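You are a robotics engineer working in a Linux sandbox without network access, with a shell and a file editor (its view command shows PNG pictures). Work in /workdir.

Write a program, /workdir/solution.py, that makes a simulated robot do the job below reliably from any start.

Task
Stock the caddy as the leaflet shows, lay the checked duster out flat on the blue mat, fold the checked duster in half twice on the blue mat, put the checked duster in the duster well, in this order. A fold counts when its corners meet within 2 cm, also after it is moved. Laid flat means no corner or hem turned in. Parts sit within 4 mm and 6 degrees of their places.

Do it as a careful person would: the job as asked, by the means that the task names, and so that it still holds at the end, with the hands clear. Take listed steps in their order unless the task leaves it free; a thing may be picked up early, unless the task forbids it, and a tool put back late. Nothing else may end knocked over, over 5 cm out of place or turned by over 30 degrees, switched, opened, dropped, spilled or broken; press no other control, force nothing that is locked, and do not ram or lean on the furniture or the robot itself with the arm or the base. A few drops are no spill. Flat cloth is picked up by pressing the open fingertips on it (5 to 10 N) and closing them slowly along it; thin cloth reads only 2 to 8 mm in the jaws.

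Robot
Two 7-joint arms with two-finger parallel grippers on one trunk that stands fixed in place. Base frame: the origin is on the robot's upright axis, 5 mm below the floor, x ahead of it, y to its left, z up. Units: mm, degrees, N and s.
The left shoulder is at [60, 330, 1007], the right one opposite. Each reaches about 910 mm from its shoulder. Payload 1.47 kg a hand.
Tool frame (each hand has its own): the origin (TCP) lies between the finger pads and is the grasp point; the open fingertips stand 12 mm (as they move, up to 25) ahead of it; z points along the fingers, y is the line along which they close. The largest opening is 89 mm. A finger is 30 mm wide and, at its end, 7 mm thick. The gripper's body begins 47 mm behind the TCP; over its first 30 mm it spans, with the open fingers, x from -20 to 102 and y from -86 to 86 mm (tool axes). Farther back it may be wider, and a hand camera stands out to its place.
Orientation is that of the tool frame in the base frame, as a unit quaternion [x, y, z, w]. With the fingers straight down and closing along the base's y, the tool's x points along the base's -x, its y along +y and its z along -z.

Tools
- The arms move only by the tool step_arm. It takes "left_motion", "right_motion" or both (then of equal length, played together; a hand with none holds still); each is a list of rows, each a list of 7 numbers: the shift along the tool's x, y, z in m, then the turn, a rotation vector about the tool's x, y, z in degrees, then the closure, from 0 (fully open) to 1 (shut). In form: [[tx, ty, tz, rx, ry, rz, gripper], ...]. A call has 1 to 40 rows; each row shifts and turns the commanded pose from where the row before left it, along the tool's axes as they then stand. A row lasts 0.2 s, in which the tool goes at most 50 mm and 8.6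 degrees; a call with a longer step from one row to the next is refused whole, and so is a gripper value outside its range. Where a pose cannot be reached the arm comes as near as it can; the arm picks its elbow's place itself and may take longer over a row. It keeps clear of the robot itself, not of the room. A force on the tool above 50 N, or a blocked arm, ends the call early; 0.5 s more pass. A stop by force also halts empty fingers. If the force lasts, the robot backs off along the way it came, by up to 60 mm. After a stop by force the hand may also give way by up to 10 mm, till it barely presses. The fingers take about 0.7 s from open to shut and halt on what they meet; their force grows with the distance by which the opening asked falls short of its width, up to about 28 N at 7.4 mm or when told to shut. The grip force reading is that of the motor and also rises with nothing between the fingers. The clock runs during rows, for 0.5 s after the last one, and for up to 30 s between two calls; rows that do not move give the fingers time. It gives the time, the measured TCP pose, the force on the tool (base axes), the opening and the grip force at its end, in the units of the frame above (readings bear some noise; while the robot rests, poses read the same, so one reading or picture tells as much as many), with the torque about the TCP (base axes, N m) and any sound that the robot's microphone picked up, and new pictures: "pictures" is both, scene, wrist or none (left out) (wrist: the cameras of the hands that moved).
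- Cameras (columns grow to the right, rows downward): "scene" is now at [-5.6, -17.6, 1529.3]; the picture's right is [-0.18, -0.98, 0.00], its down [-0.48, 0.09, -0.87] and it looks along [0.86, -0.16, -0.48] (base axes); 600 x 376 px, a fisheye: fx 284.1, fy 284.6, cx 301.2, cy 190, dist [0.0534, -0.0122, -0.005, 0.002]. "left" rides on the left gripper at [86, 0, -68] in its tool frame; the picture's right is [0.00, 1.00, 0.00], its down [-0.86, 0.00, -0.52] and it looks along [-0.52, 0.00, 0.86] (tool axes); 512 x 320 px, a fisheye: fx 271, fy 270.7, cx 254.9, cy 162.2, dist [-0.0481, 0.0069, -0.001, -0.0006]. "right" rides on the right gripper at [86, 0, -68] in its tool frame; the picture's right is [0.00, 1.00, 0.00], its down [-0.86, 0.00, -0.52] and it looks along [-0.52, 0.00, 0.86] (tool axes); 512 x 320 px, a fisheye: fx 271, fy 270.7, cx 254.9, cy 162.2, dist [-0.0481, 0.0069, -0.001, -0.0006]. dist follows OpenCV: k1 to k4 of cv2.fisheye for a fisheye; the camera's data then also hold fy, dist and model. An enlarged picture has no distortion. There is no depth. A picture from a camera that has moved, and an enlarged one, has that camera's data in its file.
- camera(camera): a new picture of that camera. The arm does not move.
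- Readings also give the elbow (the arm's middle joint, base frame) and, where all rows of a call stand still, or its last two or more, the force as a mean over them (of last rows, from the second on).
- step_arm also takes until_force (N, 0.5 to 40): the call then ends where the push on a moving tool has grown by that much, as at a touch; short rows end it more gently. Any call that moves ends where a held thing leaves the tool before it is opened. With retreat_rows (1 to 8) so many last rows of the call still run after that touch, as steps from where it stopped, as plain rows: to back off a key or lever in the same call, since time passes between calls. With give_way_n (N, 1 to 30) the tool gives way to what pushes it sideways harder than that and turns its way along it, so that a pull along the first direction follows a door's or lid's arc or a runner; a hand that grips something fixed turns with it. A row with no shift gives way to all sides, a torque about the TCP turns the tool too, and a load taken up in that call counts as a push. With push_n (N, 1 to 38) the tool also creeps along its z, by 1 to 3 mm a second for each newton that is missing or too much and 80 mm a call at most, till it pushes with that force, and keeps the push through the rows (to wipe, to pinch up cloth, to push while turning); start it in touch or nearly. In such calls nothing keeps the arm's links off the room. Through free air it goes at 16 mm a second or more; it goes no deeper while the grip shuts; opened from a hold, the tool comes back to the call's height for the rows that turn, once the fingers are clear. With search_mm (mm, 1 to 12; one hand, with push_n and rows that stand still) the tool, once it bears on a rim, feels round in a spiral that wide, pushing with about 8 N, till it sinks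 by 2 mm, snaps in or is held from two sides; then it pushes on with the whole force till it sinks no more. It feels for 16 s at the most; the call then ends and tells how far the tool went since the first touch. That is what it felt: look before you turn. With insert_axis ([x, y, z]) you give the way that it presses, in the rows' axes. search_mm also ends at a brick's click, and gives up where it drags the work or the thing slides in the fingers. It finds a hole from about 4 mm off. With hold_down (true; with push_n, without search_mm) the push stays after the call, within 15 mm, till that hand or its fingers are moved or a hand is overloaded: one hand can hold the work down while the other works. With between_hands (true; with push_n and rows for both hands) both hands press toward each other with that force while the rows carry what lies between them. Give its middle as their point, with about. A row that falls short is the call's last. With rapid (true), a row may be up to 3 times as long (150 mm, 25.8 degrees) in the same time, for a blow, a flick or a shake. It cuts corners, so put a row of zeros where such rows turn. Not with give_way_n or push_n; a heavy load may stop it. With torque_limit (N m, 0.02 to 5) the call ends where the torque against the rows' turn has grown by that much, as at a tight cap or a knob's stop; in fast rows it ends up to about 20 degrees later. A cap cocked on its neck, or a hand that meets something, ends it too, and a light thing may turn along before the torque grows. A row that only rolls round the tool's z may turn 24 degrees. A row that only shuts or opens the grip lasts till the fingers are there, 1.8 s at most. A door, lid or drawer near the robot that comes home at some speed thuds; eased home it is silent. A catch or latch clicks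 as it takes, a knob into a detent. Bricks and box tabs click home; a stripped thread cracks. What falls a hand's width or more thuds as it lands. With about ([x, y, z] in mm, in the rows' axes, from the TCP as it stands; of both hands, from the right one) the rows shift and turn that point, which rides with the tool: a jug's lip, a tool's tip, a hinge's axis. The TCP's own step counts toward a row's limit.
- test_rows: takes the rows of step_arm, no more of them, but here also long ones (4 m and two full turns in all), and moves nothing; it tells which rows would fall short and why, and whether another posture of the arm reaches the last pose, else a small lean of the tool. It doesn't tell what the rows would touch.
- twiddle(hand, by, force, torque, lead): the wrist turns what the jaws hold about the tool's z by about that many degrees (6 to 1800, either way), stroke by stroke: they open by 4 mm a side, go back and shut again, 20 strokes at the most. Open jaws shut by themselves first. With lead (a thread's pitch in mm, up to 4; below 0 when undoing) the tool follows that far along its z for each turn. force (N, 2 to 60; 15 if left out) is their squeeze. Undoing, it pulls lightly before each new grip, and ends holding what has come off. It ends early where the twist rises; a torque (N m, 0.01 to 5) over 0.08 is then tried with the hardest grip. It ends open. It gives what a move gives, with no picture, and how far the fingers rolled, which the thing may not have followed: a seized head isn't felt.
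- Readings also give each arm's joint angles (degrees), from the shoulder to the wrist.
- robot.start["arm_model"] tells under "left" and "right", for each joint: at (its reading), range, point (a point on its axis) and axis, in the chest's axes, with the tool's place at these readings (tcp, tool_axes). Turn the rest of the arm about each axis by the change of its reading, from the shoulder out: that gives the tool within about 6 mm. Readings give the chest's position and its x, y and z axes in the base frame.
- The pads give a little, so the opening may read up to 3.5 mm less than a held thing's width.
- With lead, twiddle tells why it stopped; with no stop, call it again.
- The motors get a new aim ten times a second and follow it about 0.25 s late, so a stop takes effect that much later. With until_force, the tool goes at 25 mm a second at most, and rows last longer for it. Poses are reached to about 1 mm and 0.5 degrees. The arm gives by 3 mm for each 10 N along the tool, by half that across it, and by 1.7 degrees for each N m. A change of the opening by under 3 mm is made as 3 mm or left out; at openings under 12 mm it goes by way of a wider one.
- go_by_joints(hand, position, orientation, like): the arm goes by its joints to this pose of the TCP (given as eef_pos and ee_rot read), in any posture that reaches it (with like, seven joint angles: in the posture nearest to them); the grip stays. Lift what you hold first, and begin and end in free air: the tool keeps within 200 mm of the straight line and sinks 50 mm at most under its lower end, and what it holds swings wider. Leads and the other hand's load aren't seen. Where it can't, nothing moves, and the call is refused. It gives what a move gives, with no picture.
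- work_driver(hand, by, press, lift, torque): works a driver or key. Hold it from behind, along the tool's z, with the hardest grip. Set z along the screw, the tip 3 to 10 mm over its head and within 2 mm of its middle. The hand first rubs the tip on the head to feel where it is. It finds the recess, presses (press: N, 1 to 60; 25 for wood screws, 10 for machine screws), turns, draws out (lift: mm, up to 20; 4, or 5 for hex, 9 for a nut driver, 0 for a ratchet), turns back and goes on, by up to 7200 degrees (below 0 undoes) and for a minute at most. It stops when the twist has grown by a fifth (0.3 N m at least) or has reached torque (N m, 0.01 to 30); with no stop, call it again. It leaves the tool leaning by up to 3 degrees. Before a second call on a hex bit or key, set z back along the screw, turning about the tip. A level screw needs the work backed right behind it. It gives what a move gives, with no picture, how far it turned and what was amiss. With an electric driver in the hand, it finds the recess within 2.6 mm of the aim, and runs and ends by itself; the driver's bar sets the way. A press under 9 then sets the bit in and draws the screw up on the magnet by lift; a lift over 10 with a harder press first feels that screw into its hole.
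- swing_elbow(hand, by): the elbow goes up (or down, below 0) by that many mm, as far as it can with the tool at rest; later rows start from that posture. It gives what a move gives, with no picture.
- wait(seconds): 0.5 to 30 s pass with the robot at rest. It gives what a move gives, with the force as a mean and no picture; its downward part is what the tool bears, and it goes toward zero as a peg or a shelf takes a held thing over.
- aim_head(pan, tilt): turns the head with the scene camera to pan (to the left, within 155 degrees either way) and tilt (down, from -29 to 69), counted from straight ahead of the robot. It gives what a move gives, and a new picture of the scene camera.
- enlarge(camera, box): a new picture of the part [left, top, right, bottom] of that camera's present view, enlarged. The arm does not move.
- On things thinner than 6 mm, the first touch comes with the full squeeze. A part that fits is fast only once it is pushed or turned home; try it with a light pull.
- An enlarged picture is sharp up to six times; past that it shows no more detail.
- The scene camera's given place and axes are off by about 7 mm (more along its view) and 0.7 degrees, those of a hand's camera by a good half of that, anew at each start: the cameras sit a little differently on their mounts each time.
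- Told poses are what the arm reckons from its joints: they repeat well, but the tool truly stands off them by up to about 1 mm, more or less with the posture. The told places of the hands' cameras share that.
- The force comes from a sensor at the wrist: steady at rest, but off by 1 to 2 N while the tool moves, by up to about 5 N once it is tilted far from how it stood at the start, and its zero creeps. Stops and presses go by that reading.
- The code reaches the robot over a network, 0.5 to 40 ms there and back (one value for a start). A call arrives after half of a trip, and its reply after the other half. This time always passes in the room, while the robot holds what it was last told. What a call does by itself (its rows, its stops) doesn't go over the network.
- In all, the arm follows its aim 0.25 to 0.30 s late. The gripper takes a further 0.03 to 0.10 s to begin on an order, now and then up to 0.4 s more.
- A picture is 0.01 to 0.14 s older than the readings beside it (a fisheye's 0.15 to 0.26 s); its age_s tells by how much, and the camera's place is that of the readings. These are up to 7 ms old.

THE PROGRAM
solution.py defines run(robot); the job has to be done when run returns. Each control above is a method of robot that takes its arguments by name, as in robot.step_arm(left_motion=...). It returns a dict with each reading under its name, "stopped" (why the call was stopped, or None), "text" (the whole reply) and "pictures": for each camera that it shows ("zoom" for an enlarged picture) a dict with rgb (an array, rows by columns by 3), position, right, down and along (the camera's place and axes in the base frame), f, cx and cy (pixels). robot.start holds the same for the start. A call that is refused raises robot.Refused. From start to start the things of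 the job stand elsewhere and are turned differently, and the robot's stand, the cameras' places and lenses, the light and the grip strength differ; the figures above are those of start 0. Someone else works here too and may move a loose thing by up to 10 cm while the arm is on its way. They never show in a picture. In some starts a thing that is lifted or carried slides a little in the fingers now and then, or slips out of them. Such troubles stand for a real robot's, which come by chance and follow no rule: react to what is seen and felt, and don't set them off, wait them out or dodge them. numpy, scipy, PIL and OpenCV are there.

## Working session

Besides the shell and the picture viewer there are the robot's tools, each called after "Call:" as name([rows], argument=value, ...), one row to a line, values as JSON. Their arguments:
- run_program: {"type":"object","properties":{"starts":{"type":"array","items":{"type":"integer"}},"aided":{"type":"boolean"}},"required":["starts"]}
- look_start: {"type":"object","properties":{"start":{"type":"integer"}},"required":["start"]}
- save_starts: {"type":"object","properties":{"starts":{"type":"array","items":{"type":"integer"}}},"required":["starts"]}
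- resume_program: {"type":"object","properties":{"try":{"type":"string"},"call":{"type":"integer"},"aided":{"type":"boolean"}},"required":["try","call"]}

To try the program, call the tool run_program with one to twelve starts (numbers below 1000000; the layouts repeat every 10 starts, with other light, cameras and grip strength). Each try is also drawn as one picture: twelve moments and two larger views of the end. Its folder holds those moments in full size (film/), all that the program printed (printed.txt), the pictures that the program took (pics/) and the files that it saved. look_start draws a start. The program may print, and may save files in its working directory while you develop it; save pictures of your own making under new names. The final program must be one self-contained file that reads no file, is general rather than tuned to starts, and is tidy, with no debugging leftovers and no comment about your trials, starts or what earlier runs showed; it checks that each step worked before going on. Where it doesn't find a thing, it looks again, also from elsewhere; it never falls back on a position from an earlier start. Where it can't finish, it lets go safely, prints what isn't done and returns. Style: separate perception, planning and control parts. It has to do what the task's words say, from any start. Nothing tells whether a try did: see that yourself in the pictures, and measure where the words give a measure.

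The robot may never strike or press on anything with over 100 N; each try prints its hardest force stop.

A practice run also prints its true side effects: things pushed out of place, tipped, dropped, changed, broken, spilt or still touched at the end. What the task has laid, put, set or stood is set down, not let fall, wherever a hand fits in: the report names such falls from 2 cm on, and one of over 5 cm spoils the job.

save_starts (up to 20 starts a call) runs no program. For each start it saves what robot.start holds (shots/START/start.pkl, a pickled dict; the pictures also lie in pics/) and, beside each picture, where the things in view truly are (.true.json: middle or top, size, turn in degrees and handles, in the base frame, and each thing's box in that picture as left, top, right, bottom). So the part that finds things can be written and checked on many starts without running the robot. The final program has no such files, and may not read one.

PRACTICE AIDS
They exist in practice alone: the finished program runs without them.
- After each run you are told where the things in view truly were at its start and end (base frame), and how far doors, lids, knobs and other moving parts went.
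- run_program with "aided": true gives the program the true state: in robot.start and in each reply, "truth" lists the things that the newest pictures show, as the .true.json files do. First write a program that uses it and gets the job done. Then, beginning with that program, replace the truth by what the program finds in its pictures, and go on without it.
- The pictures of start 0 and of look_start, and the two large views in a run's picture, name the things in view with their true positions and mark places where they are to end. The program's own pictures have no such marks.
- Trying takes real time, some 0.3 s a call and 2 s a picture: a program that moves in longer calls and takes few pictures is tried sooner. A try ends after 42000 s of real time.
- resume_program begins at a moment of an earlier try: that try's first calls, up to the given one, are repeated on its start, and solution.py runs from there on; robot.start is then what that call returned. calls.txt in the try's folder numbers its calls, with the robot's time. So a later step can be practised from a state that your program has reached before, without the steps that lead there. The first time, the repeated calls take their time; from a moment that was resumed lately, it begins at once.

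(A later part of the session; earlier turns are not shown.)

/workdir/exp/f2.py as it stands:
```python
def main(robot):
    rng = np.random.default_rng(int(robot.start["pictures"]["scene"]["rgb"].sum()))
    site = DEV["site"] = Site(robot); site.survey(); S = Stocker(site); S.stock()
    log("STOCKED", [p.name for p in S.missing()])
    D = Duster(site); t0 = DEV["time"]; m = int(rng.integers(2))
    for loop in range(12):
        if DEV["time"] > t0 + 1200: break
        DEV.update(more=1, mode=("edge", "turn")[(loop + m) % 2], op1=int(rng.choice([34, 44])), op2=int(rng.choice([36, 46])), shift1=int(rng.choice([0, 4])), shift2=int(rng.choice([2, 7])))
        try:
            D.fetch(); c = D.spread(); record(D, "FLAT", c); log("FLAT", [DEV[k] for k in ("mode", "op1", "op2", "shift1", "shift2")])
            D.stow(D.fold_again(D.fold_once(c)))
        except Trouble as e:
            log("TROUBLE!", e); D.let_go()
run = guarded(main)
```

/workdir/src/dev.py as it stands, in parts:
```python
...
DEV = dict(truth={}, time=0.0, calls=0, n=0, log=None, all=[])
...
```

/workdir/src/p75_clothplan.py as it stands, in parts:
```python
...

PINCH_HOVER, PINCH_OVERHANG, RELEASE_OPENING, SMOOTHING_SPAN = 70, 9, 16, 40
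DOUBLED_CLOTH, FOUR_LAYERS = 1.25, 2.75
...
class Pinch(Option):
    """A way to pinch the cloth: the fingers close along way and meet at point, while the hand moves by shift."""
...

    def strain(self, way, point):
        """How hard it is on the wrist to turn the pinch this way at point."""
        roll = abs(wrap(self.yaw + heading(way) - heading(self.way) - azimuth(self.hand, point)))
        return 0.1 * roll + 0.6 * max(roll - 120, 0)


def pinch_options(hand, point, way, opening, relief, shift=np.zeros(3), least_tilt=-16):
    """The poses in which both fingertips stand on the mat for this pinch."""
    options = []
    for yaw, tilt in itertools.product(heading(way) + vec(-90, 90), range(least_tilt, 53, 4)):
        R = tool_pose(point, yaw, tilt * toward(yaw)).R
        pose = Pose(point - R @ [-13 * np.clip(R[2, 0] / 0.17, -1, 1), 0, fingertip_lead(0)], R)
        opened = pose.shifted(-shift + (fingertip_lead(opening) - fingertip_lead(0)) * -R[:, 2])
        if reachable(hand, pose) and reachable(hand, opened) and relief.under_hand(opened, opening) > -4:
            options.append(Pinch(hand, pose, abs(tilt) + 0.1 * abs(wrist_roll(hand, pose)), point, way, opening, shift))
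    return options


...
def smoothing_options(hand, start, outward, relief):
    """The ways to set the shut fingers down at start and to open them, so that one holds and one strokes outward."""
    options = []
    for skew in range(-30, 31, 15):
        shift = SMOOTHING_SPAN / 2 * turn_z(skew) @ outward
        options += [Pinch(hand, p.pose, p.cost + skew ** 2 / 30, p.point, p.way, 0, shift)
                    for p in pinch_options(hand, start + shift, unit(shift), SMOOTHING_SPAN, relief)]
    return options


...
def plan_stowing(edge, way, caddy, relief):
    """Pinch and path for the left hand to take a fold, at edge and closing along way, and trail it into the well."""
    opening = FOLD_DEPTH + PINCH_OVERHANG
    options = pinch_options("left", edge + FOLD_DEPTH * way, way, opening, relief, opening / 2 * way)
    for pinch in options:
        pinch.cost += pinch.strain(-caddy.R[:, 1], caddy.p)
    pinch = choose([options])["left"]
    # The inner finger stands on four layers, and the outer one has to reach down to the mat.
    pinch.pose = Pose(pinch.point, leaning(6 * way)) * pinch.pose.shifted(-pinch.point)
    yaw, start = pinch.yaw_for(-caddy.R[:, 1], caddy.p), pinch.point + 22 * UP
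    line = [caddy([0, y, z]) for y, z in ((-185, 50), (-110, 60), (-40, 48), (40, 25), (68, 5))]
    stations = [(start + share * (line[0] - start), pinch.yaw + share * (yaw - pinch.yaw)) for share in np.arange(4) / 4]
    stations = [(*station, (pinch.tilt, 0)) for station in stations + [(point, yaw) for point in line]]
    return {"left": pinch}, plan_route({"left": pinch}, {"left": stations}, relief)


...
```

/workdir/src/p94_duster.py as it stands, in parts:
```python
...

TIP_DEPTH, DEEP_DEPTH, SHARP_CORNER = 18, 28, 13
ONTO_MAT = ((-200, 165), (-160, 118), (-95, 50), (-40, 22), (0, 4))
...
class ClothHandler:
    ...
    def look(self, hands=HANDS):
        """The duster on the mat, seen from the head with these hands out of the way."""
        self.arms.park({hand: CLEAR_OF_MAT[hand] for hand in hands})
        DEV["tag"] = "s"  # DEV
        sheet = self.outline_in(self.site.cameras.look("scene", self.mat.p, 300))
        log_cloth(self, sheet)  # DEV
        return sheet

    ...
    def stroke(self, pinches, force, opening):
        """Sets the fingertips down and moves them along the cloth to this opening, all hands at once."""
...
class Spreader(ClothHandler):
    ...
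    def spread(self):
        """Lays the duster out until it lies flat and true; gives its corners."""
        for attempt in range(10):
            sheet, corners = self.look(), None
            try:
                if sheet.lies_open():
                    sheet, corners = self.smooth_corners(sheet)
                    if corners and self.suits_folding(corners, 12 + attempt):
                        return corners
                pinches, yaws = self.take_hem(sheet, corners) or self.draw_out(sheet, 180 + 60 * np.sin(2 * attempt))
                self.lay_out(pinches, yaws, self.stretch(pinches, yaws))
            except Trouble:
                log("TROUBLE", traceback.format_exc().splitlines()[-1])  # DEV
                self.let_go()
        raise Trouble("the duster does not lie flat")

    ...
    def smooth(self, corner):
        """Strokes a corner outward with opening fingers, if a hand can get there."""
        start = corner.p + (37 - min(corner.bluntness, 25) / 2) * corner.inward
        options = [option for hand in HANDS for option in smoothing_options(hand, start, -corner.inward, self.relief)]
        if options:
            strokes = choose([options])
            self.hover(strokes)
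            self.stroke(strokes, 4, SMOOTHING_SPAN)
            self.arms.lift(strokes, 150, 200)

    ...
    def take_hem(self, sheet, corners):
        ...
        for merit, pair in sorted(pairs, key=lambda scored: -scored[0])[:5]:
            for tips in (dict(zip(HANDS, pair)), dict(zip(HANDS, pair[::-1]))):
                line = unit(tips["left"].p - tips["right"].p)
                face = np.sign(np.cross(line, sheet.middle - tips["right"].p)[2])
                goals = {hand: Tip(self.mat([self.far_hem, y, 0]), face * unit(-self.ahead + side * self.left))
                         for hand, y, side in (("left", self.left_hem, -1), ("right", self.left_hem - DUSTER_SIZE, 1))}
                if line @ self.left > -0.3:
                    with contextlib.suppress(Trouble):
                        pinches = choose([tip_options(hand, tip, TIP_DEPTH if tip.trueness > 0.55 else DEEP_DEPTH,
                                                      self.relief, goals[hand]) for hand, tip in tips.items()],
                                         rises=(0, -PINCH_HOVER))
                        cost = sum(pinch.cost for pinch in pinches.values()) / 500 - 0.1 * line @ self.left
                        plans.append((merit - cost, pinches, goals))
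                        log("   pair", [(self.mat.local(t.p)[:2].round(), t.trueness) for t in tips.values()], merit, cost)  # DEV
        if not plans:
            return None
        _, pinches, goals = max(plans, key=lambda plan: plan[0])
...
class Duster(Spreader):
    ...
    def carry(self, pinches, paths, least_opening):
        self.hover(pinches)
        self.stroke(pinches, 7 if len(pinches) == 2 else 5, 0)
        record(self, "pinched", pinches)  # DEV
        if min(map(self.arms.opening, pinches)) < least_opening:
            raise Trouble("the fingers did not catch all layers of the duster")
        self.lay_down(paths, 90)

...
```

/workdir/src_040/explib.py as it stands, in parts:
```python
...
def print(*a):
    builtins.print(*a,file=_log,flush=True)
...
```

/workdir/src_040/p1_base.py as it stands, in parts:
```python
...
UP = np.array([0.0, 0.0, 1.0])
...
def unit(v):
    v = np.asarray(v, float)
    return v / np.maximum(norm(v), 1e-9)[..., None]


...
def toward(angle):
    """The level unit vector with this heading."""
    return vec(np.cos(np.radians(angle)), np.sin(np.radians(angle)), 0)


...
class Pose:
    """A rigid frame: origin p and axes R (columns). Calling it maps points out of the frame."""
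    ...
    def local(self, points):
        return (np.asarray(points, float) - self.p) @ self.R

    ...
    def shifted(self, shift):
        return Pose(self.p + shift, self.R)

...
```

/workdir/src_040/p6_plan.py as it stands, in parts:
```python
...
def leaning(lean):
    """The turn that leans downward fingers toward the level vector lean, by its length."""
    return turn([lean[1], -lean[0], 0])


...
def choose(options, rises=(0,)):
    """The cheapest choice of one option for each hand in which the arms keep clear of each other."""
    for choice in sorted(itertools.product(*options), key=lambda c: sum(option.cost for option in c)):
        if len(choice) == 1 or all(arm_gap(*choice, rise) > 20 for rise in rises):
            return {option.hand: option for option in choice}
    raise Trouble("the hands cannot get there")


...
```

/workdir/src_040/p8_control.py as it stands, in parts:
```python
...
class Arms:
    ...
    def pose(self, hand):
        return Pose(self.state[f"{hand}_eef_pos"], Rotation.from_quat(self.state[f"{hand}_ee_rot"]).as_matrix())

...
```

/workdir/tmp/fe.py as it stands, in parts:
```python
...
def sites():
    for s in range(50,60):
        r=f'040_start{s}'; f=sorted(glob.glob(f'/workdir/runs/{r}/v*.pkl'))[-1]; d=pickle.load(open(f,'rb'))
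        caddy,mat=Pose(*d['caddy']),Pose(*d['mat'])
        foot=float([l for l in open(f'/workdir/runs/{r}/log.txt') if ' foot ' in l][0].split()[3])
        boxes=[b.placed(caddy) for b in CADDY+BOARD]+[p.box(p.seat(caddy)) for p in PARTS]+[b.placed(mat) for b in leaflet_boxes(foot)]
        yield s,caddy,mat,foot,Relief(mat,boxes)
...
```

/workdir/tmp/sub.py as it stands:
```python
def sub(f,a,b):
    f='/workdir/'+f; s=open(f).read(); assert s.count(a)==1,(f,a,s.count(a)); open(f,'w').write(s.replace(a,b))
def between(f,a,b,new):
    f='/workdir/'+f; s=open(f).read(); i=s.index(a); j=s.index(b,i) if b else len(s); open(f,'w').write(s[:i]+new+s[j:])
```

View /workdir/tmp/a.png

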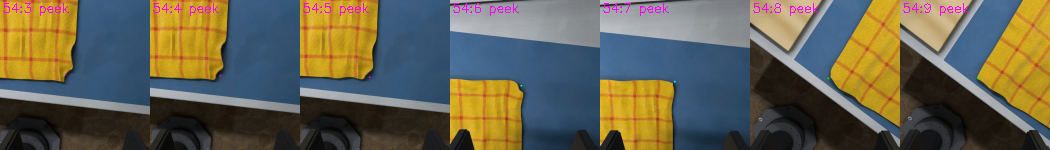

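```bash
cd /workdir
cd tmp && python3 - <<'E'
from sub import *
f='src/p75_clothplan.py'
sub(f,'70, 9, 16, 40','70, 9, 16, 50')
sub(f,'''    def strain(self''','''    def leaned(self, lean):
        """The same pinch with the fingers pointing a little toward lean, which raises the finger on that side."""
        return dataclasses.replace(self, pose=Pose(self.point, leaning(lean)) * self.pose.shifted(-self.point))

    def strain(self''')
between(f,'        options += [Pinch(hand, p.pose, p.cost + skew','    return options','''        options += [Pinch(hand, p.pose, p.cost + skew ** 2 / 30, p.point, p.way, 0, shift + 1.5 * UP).leaned(3.5 * p.way)
                    for p in pinch_options(hand, start + shift, unit(shift), SMOOTHING_SPAN, relief)]
''')
between(f,'    pinch = choose([options])["left"]\n','    yaw, start =','''    # The inner finger stands on four layers, and the outer one has to reach down to the mat.
    pinch = choose([options])["left"].leaned(6 * way)
''')
f='src/p94_duster.py'
sub(f,'(37 - min(corner.bluntness, 25) / 2)','30')
sub(f,'self.stroke(strokes, 4,','self.stroke(strokes, 5,')
sub(f,'18, 28, 13','18, 28, 15')
sub(f,'7 if len(pinches) == 2','9 if len(pinches) == 2')
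sub(f,'TIP_DEPTH if tip.trueness','DEV["depth"] if tip.trueness')
sub(f,'''            sheet, corners = self.look(), None
''','''            sheet, corners = self.look(), None
            DEV["depth"] = int(DEV["rng"].choice([19, 24, 30]))  # DEV
''')
sub('exp/f2.py','    rng = np','    rng = DEV["rng"] = np')
sub('exp/f2.py','op1=int(rng.choice([34, 44])), op2=int(rng.choice([36, 46])), shift1=int(rng.choice([0, 4])), shift2=int(rng.choice([2, 7]))','op1=int(rng.choice([32, 42])), op2=int(rng.choice([34, 44])), shift1=int(rng.choice([2, 6])), shift2=int(rng.choice([2, 7]))')
E
cd ..; sed -n 1,22p src/p1_base.py | grep import
```

```text
import contextlib
import functools
import itertools
from dataclasses import dataclass
import cv2
import numpy as np
from scipy import ndimage
from scipy.spatial.transform import Rotation
```

```bash
cd /workdir && sed -i 's/^from dataclasses import dataclass/from dataclasses import dataclass, replace/' src/p1_base.py && sed -i 's/dataclasses.replace/replace/' src/p75_clothplan.py && (cd tmp && python3 fe5.py 56 | grep -c X; python3 - <<'E'
from fe import *
s,caddy,mat,foot,rel=next(sites()); o=choose([smoothing_options("right",mat([0,0,0]),toward(0),rel)])["right"]; print(o.pose.R[:,2],o.shift,mat.local(o.pose.shifted(-o.shift)([0,0,25])))
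E
); ./build.sh exp/f2.py
```

```text
0
[ 0.06  0.   -1.  ] [25.   0.   1.5] [ 0.   0.  -1.5]
2404 solution.py
```

Call:
run_program(starts=[60,61,62,63,64,65,66,67,68,69], aided=true)

```text
start 60: the program ran to its end; ended at 1800 s after 881 calls; force stops 0; side effects: none; picture: runs/054_start60/film.png
truly, at the start (base frame, mm): chalk carton middle [568.0, 447.0, 799.0], turned -89.0 degrees; chalk carton middle [570.0, 359.0, 799.0], turned -89.0 degrees; chalk carton middle [572.0, 271.0, 799.0], turned -89.0 degrees; chalk carton middle [574.0, 183.0, 799.0], turned -89.0 degrees; board rubber middle [586.0, -2.0, 774.0], turned 9.0 degrees; chalk holder middle [730.0, 17.0, 808.0], turned -89.0 degrees; checked duster middle [722.0, -270.0, 763.0], its own corners [[716.0, -217.0, 746.0], [643.0, -245.0, 762.0], [757.0, -409.0, 746.0], [777.0, -230.0, 748.0]], 25% lying open; blue mat top [723.0, -257.0, 745.0], turned -89.0 degrees; duster well top [747.0, 172.0, 761.0], turned -89.0 degrees
truly, at the end (base frame, mm): chalk carton middle [766.0, 387.0, 804.0], turned -89.0 degrees; chalk carton middle [663.0, 384.0, 804.0], turned -89.0 degrees; chalk carton middle [819.0, 387.0, 804.0], turned -89.0 degrees; chalk carton middle [714.0, 386.0, 804.0], turned -89.0 degrees; board rubber middle [789.0, 310.0, 779.0], turned 91.0 degrees; chalk holder middle [676.0, 308.0, 815.0], turned -59.0 degrees; checked duster middle [686.0, -185.0, 750.0], its own corners [[548.0, -126.0, 747.0], [812.0, -117.0, 752.0], [822.0, -133.0, 752.0], [558.0, -130.0, 747.0]], 46% lying open; blue mat top [723.0, -257.0, 745.0], turned -89.0 degrees; duster well top [747.0, 172.0, 761.0], turned -89.0 degrees; blackboard set leaflet middle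 [975.0, -256.0, 878.0], turned -83.0 degrees; caddy kit board middle [697.0, 242.0, 763.0], turned -89.0 degrees; blackboard caddy middle [745.0, 243.0, 774.0], turned -89.0 degrees

start 61: the program ran to its end; ended at 1824 s after 890 calls; force stops 0; side effects: none; picture: runs/054_start61/film.png
truly, at the start (base frame, mm): chalk carton middle [597.0, 462.0, 785.0], turned -95.0 degrees; chalk carton middle [589.0, 375.0, 785.0], turned -95.0 degrees; chalk carton middle [581.0, 287.0, 785.0], turned -95.0 degrees; chalk carton middle [573.0, 200.0, 785.0], turned -95.0 degrees; board rubber middle [565.0, 11.0, 761.0], turned 162.0 degrees; chalk holder middle [710.0, 16.0, 795.0], turned -95.0 degrees; checked duster middle [660.0, -279.0, 747.0], its own corners [[650.0, -219.0, 733.0], [578.0, -249.0, 738.0], [689.0, -395.0, 733.0], [711.0, -234.0, 734.0]], 30% lying open; blue mat top [672.0, -255.0, 732.0], turned -95.0 degrees; duster well top [744.0, 169.0, 748.0], turned -95.0 degrees; caddy kit board middle [703.0, 244.0, 749.0], turned -95.0 degrees; blackboard caddy middle [750.0, 240.0, 760.0], turned -95.0 degrees
truly, at the end (base frame, mm): chalk carton middle [789.0, 380.0, 790.0], turned -95.0 degrees; chalk carton middle [685.0, 390.0, 790.0], turned -96.0 degrees; chalk carton middle [840.0, 375.0, 790.0], turned -96.0 degrees; chalk carton middle [736.0, 385.0, 790.0], turned -95.0 degrees; board rubber middle [801.0, 301.0, 766.0], turned -96.0 degrees; chalk holder middle [689.0, 312.0, 802.0], turned -79.0 degrees; checked duster middle [668.0, -171.0, 734.0], its own corners [[496.0, -282.0, 733.0], [773.0, -322.0, 744.0], [827.0, -70.0, 748.0], [554.0, -3.0, 733.0]], 97% lying open; blue mat top [672.0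, -255.0, 732.0], turned -95.0 degrees; duster well top [744.0, 169.0, 748.0], turned -95.0 degrees; blackboard set leaflet middle [950.0, -276.0, 864.0], turned -104.0 degrees; school t-shirt middle [985.0, 163.0, 767.0], its own corners (two of the hem, then the upper outer ends) [[906.0, 175.0, 733.0], [983.0, 186.0, 733.0], [993.0, 64.0, 733.0], [932.0, 241.0, 734.0]], the middle of its top edge [1072.0, 102.0, 733.0], 17% lying open; blackboard caddy middle [751.0, 240.0, 760.0], turned -95.0 degrees; caddy kit board middle [703.0, 244.0, 749.0], turned -95.0 degrees

start 62: the program ran to its end; ended at 1879 s after 945 calls; force stops 0; side effects: none; picture: runs/054_start62/film.png
truly, at the start (base frame, mm): chalk carton middle [508.0, 498.0, 799.0], turned -104.0 degrees; chalk carton middle [542.0, 382.0, 799.0], turned -88.0 degrees; chalk carton middle [544.0, 294.0, 799.0], turned -88.0 degrees; chalk carton middle [547.0, 206.0, 799.0], turned -88.0 degrees; board rubber middle [548.0, -2.0, 773.0], turned -35.0 degrees; chalk holder middle [704.0, 40.0, 809.0], turned -88.0 degrees; checked duster middle [769.0, -246.0, 761.0], its own corners [[739.0, -202.0, 747.0], [676.0, -229.0, 758.0], [813.0, -377.0, 747.0], [809.0, -207.0, 748.0]], 30% lying open; blue mat top [699.0, -234.0, 746.0], turned -88.0 degrees; duster well top [720.0, 196.0, 762.0], turned -88.0 degrees
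truly, at the end (base frame, mm): chalk carton middle [738.0, 410.0, 804.0], turned -88.0 degrees; chalk carton middle [635.0, 408.0, 804.0], turned -89.0 degrees; chalk carton middle [791.0, 412.0, 804.0], turned -88.0 degrees; chalk carton middle [687.0, 408.0, 804.0], turned -88.0 degrees; board rubber middle [762.0, 335.0, 780.0], turned -89.0 degrees; chalk holder middle [648.0, 331.0, 816.0], turned -58.0 degrees; checked duster middle [684.0, -142.0, 751.0], its own corners [[535.0, -270.0, 747.0], [812.0, -284.0, 747.0], [823.0, -7.0, 760.0], [566.0, 7.0, 750.0]], 88% lying open; blue mat top [699.0, -234.0, 746.0], turned -88.0 degrees; duster well top [720.0, 196.0, 762.0], turned -88.0 degrees; blackboard set leaflet middle [972.0, -251.0, 879.0], turned -84.0 degrees; blackboard caddy middle [718.0, 267.0, 774.0], turned -88.0 degrees; caddy kit board middle [670.0, 265.0, 763.0], turned -88.0 degrees; school t-shirt middle [960.0, 219.0, 781.0], its own corners (two of the hem, then the upper outer ends) [[880.0, 221.0, 748.0], [955.0, 241.0, 747.0], [980.0, 121.0, 747.0], [898.0, 290.0, 749.0]], the middle of its top edge [1054.0, 169.0, 748.0], 17% lying open

start 63: the program ran to its end; ended at 2595 s after 1278 calls; force stops 0; side effects: none; picture: runs/054_start63/film.png
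truly, at the start (base frame, mm): chalk carton middle [529.0, 475.0, 798.0], turned -88.0 degrees; chalk carton middle [532.0, 387.0, 798.0], turned -88.0 degrees; chalk carton middle [534.0, 299.0, 798.0], turned -88.0 degrees; chalk carton middle [537.0, 211.0, 798.0], turned -88.0 degrees; board rubber middle [542.0, 24.0, 774.0], turned 115.0 degrees; chalk holder middle [695.0, 46.0, 808.0], turned -88.0 degrees; checked duster middle [754.0, -223.0, 763.0], its own corners [[735.0, -167.0, 745.0], [668.0, -229.0, 761.0], [812.0, -297.0, 745.0], [815.0, -184.0, 745.0]], 24% lying open; blue mat top [691.0, -228.0, 745.0], turned -88.0 degrees; duster well top [711.0, 202.0, 761.0], turned -88.0 degrees; caddy kit board middle [660.0, 271.0, 762.0], turned -88.0 degrees; blackboard caddy middle [708.0, 273.0, 773.0], turned -88.0 degrees
truly, at the end (base frame, mm): chalk carton middle [728.0, 416.0, 803.0], turned -88.0 degrees; chalk carton middle [624.0, 413.0, 803.0], turned -88.0 degrees; chalk carton middle [780.0, 418.0, 803.0], turned -88.0 degrees; chalk carton middle [676.0, 414.0, 803.0], turned -88.0 degrees; board rubber middle [752.0, 341.0, 779.0], turned -88.0 degrees; chalk holder middle [638.0, 336.0, 815.0], turned -58.0 degrees; checked duster middle [701.0, 213.0, 766.0], its own corners [[624.0, 158.0, 761.0], [647.0, 144.0, 767.0], [644.0, 156.0, 784.0], [626.0, 168.0, 778.0]], 25% lying open; blue mat top [691.0, -228.0, 745.0], turned -88.0 degrees; duster well top [711.0, 202.0, 761.0], turned -88.0 degrees; caddy kit board middle [660.0, 271.0, 762.0], turned -88.0 degrees; blackboard caddy middle [708.0, 273.0, 773.0], turned -88.0 degrees; school t-shirt middle [951.0, 225.0, 780.0], its own corners (two of the hem, then the upper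 outer ends) [[870.0, 227.0, 746.0], [945.0, 248.0, 746.0], [970.0, 127.0, 746.0], [888.0, 296.0, 747.0]], the middle of its top edge [1044.0, 175.0, 746.0], 17% lying open

start 64: the program ran to its end; ended at 1643 s after 790 calls; force stops 0; side effects: none; picture: runs/054_start64/film.png
truly, at the start (base frame, mm): chalk carton middle [520.0, 564.0, 801.0], turned 79.0 degrees; chalk carton middle [562.0, 450.0, 801.0], turned -90.0 degrees; chalk carton middle [553.0, 174.0, 801.0], turned 165.0 degrees; chalk carton middle [562.0, 274.0, 801.0], turned -90.0 degrees; board rubber middle [627.0, 75.0, 776.0], turned 177.0 degrees; chalk holder middle [716.0, 105.0, 810.0], turned -90.0 degrees; checked duster middle [763.0, -196.0, 764.0], its own corners [[747.0, -145.0, 748.0], [671.0, -176.0, 763.0], [807.0, -312.0, 748.0], [799.0, -149.0, 753.0]], 29% lying open; blue mat top [704.0, -169.0, 747.0], turned -90.0 degrees; duster well top [736.0, 260.0, 763.0], turned -90.0 degrees
truly, at the end (base frame, mm): chalk carton middle [759.0, 475.0, 806.0], turned 90.0 degrees; chalk carton middle [655.0, 473.0, 806.0], turned -90.0 degrees; chalk carton middle [811.0, 475.0, 806.0], turned -90.0 degrees; chalk carton middle [707.0, 474.0, 806.0], turned -90.0 degrees; board rubber middle [780.0, 397.0, 781.0], turned -90.0 degrees; chalk holder middle [667.0, 397.0, 817.0], turned -75.0 degrees; checked duster middle [734.0, 273.0, 769.0], its own corners [[668.0, 208.0, 766.0], [644.0, 232.0, 784.0], [651.0, 227.0, 764.0], [683.0, 191.0, 764.0]], 28% lying open; blue mat top [704.0, -169.0, 747.0], turned -90.0 degrees; duster well top [736.0, 260.0, 763.0], turned -90.0 degrees; caddy kit board middle [687.0, 331.0, 765.0], turned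 -90.0 degrees; blackboard caddy middle [735.0, 331.0, 776.0], turned -90.0 degrees; school t-shirt middle [976.0, 277.0, 783.0], its own corners (two of the hem, then the upper outer ends) [[896.0, 281.0, 749.0], [971.0, 300.0, 749.0], [993.0, 179.0, 748.0], [915.0, 350.0, 750.0]], the middle of its top edge [1069.0, 225.0, 749.0], 17% lying open

start 65: the program ran to its end; ended at 1837 s after 902 calls; force stops 0; side effects: none; picture: runs/054_start65/film.png
truly, at the start (base frame, mm): chalk carton middle [503.0, 570.0, 793.0], turned -85.0 degrees; chalk carton middle [510.0, 482.0, 793.0], turned -85.0 degrees; chalk carton middle [518.0, 395.0, 793.0], turned -85.0 degrees; chalk carton middle [525.0, 307.0, 793.0], turned -85.0 degrees; board rubber middle [534.0, 188.0, 768.0], turned 5.0 degrees; chalk holder middle [691.0, 150.0, 802.0], turned -85.0 degrees; checked duster middle [763.0, -131.0, 754.0], its own corners [[708.0, -100.0, 740.0], [682.0, -174.0, 755.0], [863.0, -171.0, 740.0], [773.0, -61.0, 740.0]], 29% lying open; blue mat top [700.0, -124.0, 739.0], turned -85.0 degrees; duster well top [698.0, 306.0, 755.0], turned -85.0 degrees; caddy kit board middle [645.0, 373.0, 757.0], turned -85.0 degrees; blackboard caddy middle [693.0, 377.0, 768.0], turned -85.0 degrees
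truly, at the end (base frame, mm): chalk carton middle [706.0, 521.0, 798.0], turned -86.0 degrees; chalk carton middle [601.0, 512.0, 798.0], turned -85.0 degrees; chalk carton middle [758.0, 524.0, 798.0], turned -85.0 degrees; chalk carton middle [653.0, 516.0, 798.0], turned -85.0 degrees; board rubber middle [732.0, 445.0, 773.0], turned 94.0 degrees; chalk holder middle [620.0, 437.0, 809.0], turned -70.0 degrees; checked duster middle [664.0, -42.0, 743.0], its own corners [[785.0, 34.0, 740.0], [783.0, 36.0, 752.0], [527.0, 12.0, 758.0], [529.0, 10.0, 749.0]], 46% lying open; blue mat top [700.0, -124.0, 739.0], turned -85.0 degrees; duster well top [698.0, 306.0, 755.0], turned -85.0 degrees; blackboard set leaflet middle [977.0, -27.0, 872.0], turned -90.0 degrees; caddy kit board middle [645.0, 373.0, 757.0], turned -85.0 degrees; blackboard caddy middle [693.0, 376.0, 768.0], turned -85.0 degrees

start 66: the program ran to its end; ended at 1961 s after 965 calls; force stops 0; side effects: none; picture: runs/054_start66/film.png
truly, at the start (base frame, mm): chalk carton middle [547.0, 401.0, 787.0], turned -88.0 degrees; chalk carton middle [550.0, 313.0, 787.0], turned -88.0 degrees; chalk carton middle [553.0, 225.0, 787.0], turned -88.0 degrees; chalk carton middle [556.0, 137.0, 787.0], turned -88.0 degrees; board rubber middle [547.0, 33.0, 762.0], turned -35.0 degrees; chalk holder middle [715.0, -28.0, 796.0], turned -88.0 degrees; checked duster middle [699.0, -289.0, 749.0], its own corners [[682.0, -230.0, 734.0], [615.0, -273.0, 743.0], [727.0, -416.0, 734.0], [758.0, -246.0, 736.0]], 30% lying open; blue mat top [711.0, -302.0, 733.0], turned -88.0 degrees; duster well top [730.0, 128.0, 749.0], turned -88.0 degrees; caddy kit board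 middle [679.0, 197.0, 751.0], turned -88.0 degrees; blackboard caddy middle [727.0, 199.0, 762.0], turned -88.0 degrees
truly, at the end (base frame, mm): chalk carton middle [747.0, 343.0, 792.0], turned -88.0 degrees; chalk carton middle [643.0, 339.0, 792.0], turned -88.0 degrees; chalk carton middle [799.0, 343.0, 792.0], turned -88.0 degrees; chalk carton middle [695.0, 341.0, 792.0], turned -88.0 degrees; board rubber middle [770.0, 266.0, 767.0], turned -88.0 degrees; chalk holder middle [657.0, 262.0, 803.0], turned -73.0 degrees; checked duster middle [683.0, -225.0, 736.0], its own corners [[831.0, -357.0, 743.0], [810.0, -81.0, 734.0], [547.0, -80.0, 734.0], [551.0, -366.0, 739.0]], 91% lying open; blue mat top [711.0, -302.0, 733.0], turned -88.0 degrees; duster well top [730.0, 128.0, 749.0], turned -88.0 degrees; blackboard set leaflet middle [1014.0, -294.0, 866.0], turned -86.0 degrees; caddy kit board middle [679.0, 197.0, 751.0], turned -88.0 degrees; blackboard caddy middle [727.0, 199.0, 762.0], turned -88.0 degrees; school t-shirt middle [970.0, 152.0, 768.0], its own corners (two of the hem, then the upper outer ends) [[889.0, 154.0, 735.0], [964.0, 175.0, 734.0], [990.0, 54.0, 734.0], [907.0, 223.0, 736.0]], the middle of its top edge [1064.0, 102.0, 735.0], 17% lying open

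start 67: the program ran to its end; ended at 1579 s after 769 calls; force stops 0; side effects: none; picture: runs/054_start67/film.png
truly, at the start (base frame, mm): chalk carton middle [525.0, 593.0, 785.0], turned -86.0 degrees; chalk carton middle [531.0, 505.0, 785.0], turned -86.0 degrees; chalk carton middle [538.0, 418.0, 785.0], turned -86.0 degrees; chalk carton middle [557.0, 206.0, 785.0], turned 16.0 degrees; board rubber middle [623.0, 126.0, 758.0], turned 132.0 degrees; chalk holder middle [710.0, 172.0, 795.0], turned -86.0 degrees; checked duster middle [705.0, -111.0, 749.0], its own corners [[679.0, -59.0, 733.0], [618.0, -80.0, 740.0], [744.0, -180.0, 733.0], [738.0, -51.0, 739.0]], 26% lying open; blue mat top [719.0, -102.0, 732.0], turned -86.0 degrees; duster well top [719.0, 328.0, 748.0], turned -86.0 degrees; caddy kit board middle [665.0, 395.0, 749.0], turned -86.0 degrees
truly, at the end (base frame, mm): chalk carton middle [727.0, 544.0, 790.0], turned -86.0 degrees; chalk carton middle [623.0, 536.0, 790.0], turned -85.0 degrees; chalk carton middle [779.0, 547.0, 790.0], turned -86.0 degrees; chalk carton middle [674.0, 540.0, 790.0], turned 94.0 degrees; board rubber middle [753.0, 468.0, 766.0], turned 95.0 degrees; chalk holder middle [640.0, 460.0, 802.0], turned -55.0 degrees; checked duster middle [579.0, 373.0, 764.0], its own corners [[586.0, 464.0, 748.0], [552.0, 268.0, 751.0], [633.0, 415.0, 761.0], [591.0, 490.0, 764.0]], 25% lying open; blue mat top [719.0, -102.0, 732.0], turned -86.0 degrees; duster well top [719.0, 328.0, 748.0], turned -86.0 degrees; blackboard caddy middle [713.0, 399.0, 760.0], turned -86.0 degrees; caddy kit board middle [665.0, 395.0, 749.0], turned -86.0 degrees

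start 68: the program ran to its end; ended at 2250 s after 1015 calls; force stops 0; side effects: none; picture: runs/054_start68/film.png
truly, at the start (base frame, mm): chalk carton middle [549.0, 411.0, 797.0], turned -90.0 degrees; chalk carton middle [549.0, 323.0, 797.0], turned -90.0 degrees; chalk carton middle [548.0, 235.0, 797.0], turned -90.0 degrees; chalk carton middle [617.0, -106.0, 756.0], turned -18.0 degrees; board rubber middle [535.0, 66.0, 773.0], turned -162.0 degrees; chalk holder middle [699.0, -24.0, 807.0], turned -90.0 degrees; checked duster middle [716.0, -341.0, 760.0], its own corners [[682.0, -305.0, 744.0], [632.0, -352.0, 758.0], [804.0, -436.0, 744.0], [738.0, -284.0, 747.0]], 26% lying open; blue mat top [684.0, -298.0, 744.0], turned -90.0 degrees; duster well top [720.0, 131.0, 760.0], turned -90.0 degrees; caddy kit board middle [673.0, 202.0, 761.0], turned -90.0 degrees; blackboard caddy middle [721.0, 202.0, 772.0], turned -90.0 degrees
truly, at the end (base frame, mm): chalk carton middle [746.0, 346.0, 802.0], turned -90.0 degrees; chalk carton middle [642.0, 346.0, 802.0], turned -91.0 degrees; chalk carton middle [798.0, 345.0, 802.0], turned -90.0 degrees; chalk carton middle [694.0, 346.0, 802.0], turned -90.0 degrees; board rubber middle [766.0, 268.0, 778.0], turned -90.0 degrees; chalk holder middle [653.0, 269.0, 814.0], turned -61.0 degrees; checked duster middle [669.0, -249.0, 747.0], its own corners [[817.0, -372.0, 760.0], [773.0, -103.0, 753.0], [527.0, -114.0, 744.0], [547.0, -402.0, 749.0]], 90% lying open; blue mat top [684.0, -298.0, 744.0], turned -90.0 degrees; duster well top [720.0, 131.0, 760.0], turned -90.0 degrees; blackboard set leaflet middle [1002.0, -198.0, 876.0], turned -83.0 degrees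; caddy kit board middle [673.0, 202.0, 761.0], turned -90.0 degrees; blackboard caddy middle [721.0, 202.0, 772.0], turned -90.0 degrees; school t-shirt middle [961.0, 145.0, 779.0], its own corners (two of the hem, then the upper outer ends) [[881.0, 150.0, 745.0], [957.0, 168.0, 745.0], [977.0, 47.0, 745.0], [901.0, 219.0, 746.0]], the middle of its top edge [1053.0, 92.0, 745.0], 17% lying open

start 69: the program ran to its end; ended at 2430 s after 1174 calls; force stops 1, the hardest at 56 N; side effects: none; picture: runs/054_start69/film.png
truly, at the start (base frame, mm): chalk carton middle [486.0, 726.0, 747.0], turned 35.0 degrees; chalk carton middle [528.0, 544.0, 789.0], turned -86.0 degrees; chalk carton middle [535.0, 456.0, 789.0], turned -86.0 degrees; chalk carton middle [541.0, 368.0, 789.0], turned -86.0 degrees; board rubber middle [581.0, 165.0, 762.0], turned 116.0 degrees; chalk holder middle [707.0, 210.0, 798.0], turned -86.0 degrees; checked duster middle [790.0, -103.0, 752.0], its own corners [[773.0, -45.0, 736.0], [697.0, -81.0, 742.0], [850.0, -187.0, 736.0], [838.0, -42.0, 736.0]], 30% lying open; blue mat top [714.0, -64.0, 735.0], turned -86.0 degrees; duster well top [715.0, 366.0, 751.0], turned -86.0 degrees
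truly, at the end (base frame, mm): chalk carton middle [722.0, 582.0, 794.0], turned -85.0 degrees; chalk carton middle [620.0, 574.0, 794.0], turned -86.0 degrees; chalk carton middle [775.0, 586.0, 794.0], turned -86.0 degrees; chalk carton middle [671.0, 577.0, 794.0], turned -86.0 degrees; board rubber middle [749.0, 506.0, 769.0], turned -86.0 degrees; chalk holder middle [637.0, 498.0, 805.0], turned -58.0 degrees; checked duster middle [577.0, 411.0, 776.0], its own corners [[675.0, 417.0, 761.0], [619.0, 524.0, 752.0], [609.0, 436.0, 780.0], [527.0, 323.0, 752.0]], 44% lying open; blue mat top [714.0, -64.0, 735.0], turned -86.0 degrees; duster well top [715.0, 366.0, 751.0], turned -86.0 degrees; blackboard caddy middle [710.0, 437.0, 764.0], turned -86.0 degrees; caddy kit board middle [662.0, 433.0, 753.0], turned -86.0 degrees
```

```bash
cd /workdir && ls && wc -l src/*
```

```text
__pycache__
build.sh
exp
lg.sh
lib.py
mksite.py
mont.py
ortho.py
pick.py
pics
runs
shots
show.py
sm.sh
solution.py
src
src_040
start0
tmp
    86 src/dev.py
    85 src/explib.py
   195 src/p1_base.py
   194 src/p2_models.py
   262 src/p3_see.py
   260 src/p4_parts.py
   181 src/p5_cloth.py
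   143 src/p6_plan.py
   162 src/p75_clothplan.py
   142 src/p7_partplan.py
   175 src/p8_control.py
    77 src/p90_site.py
   196 src/p92_stock.py
   317 src/p94_duster.py
  2475 total
```

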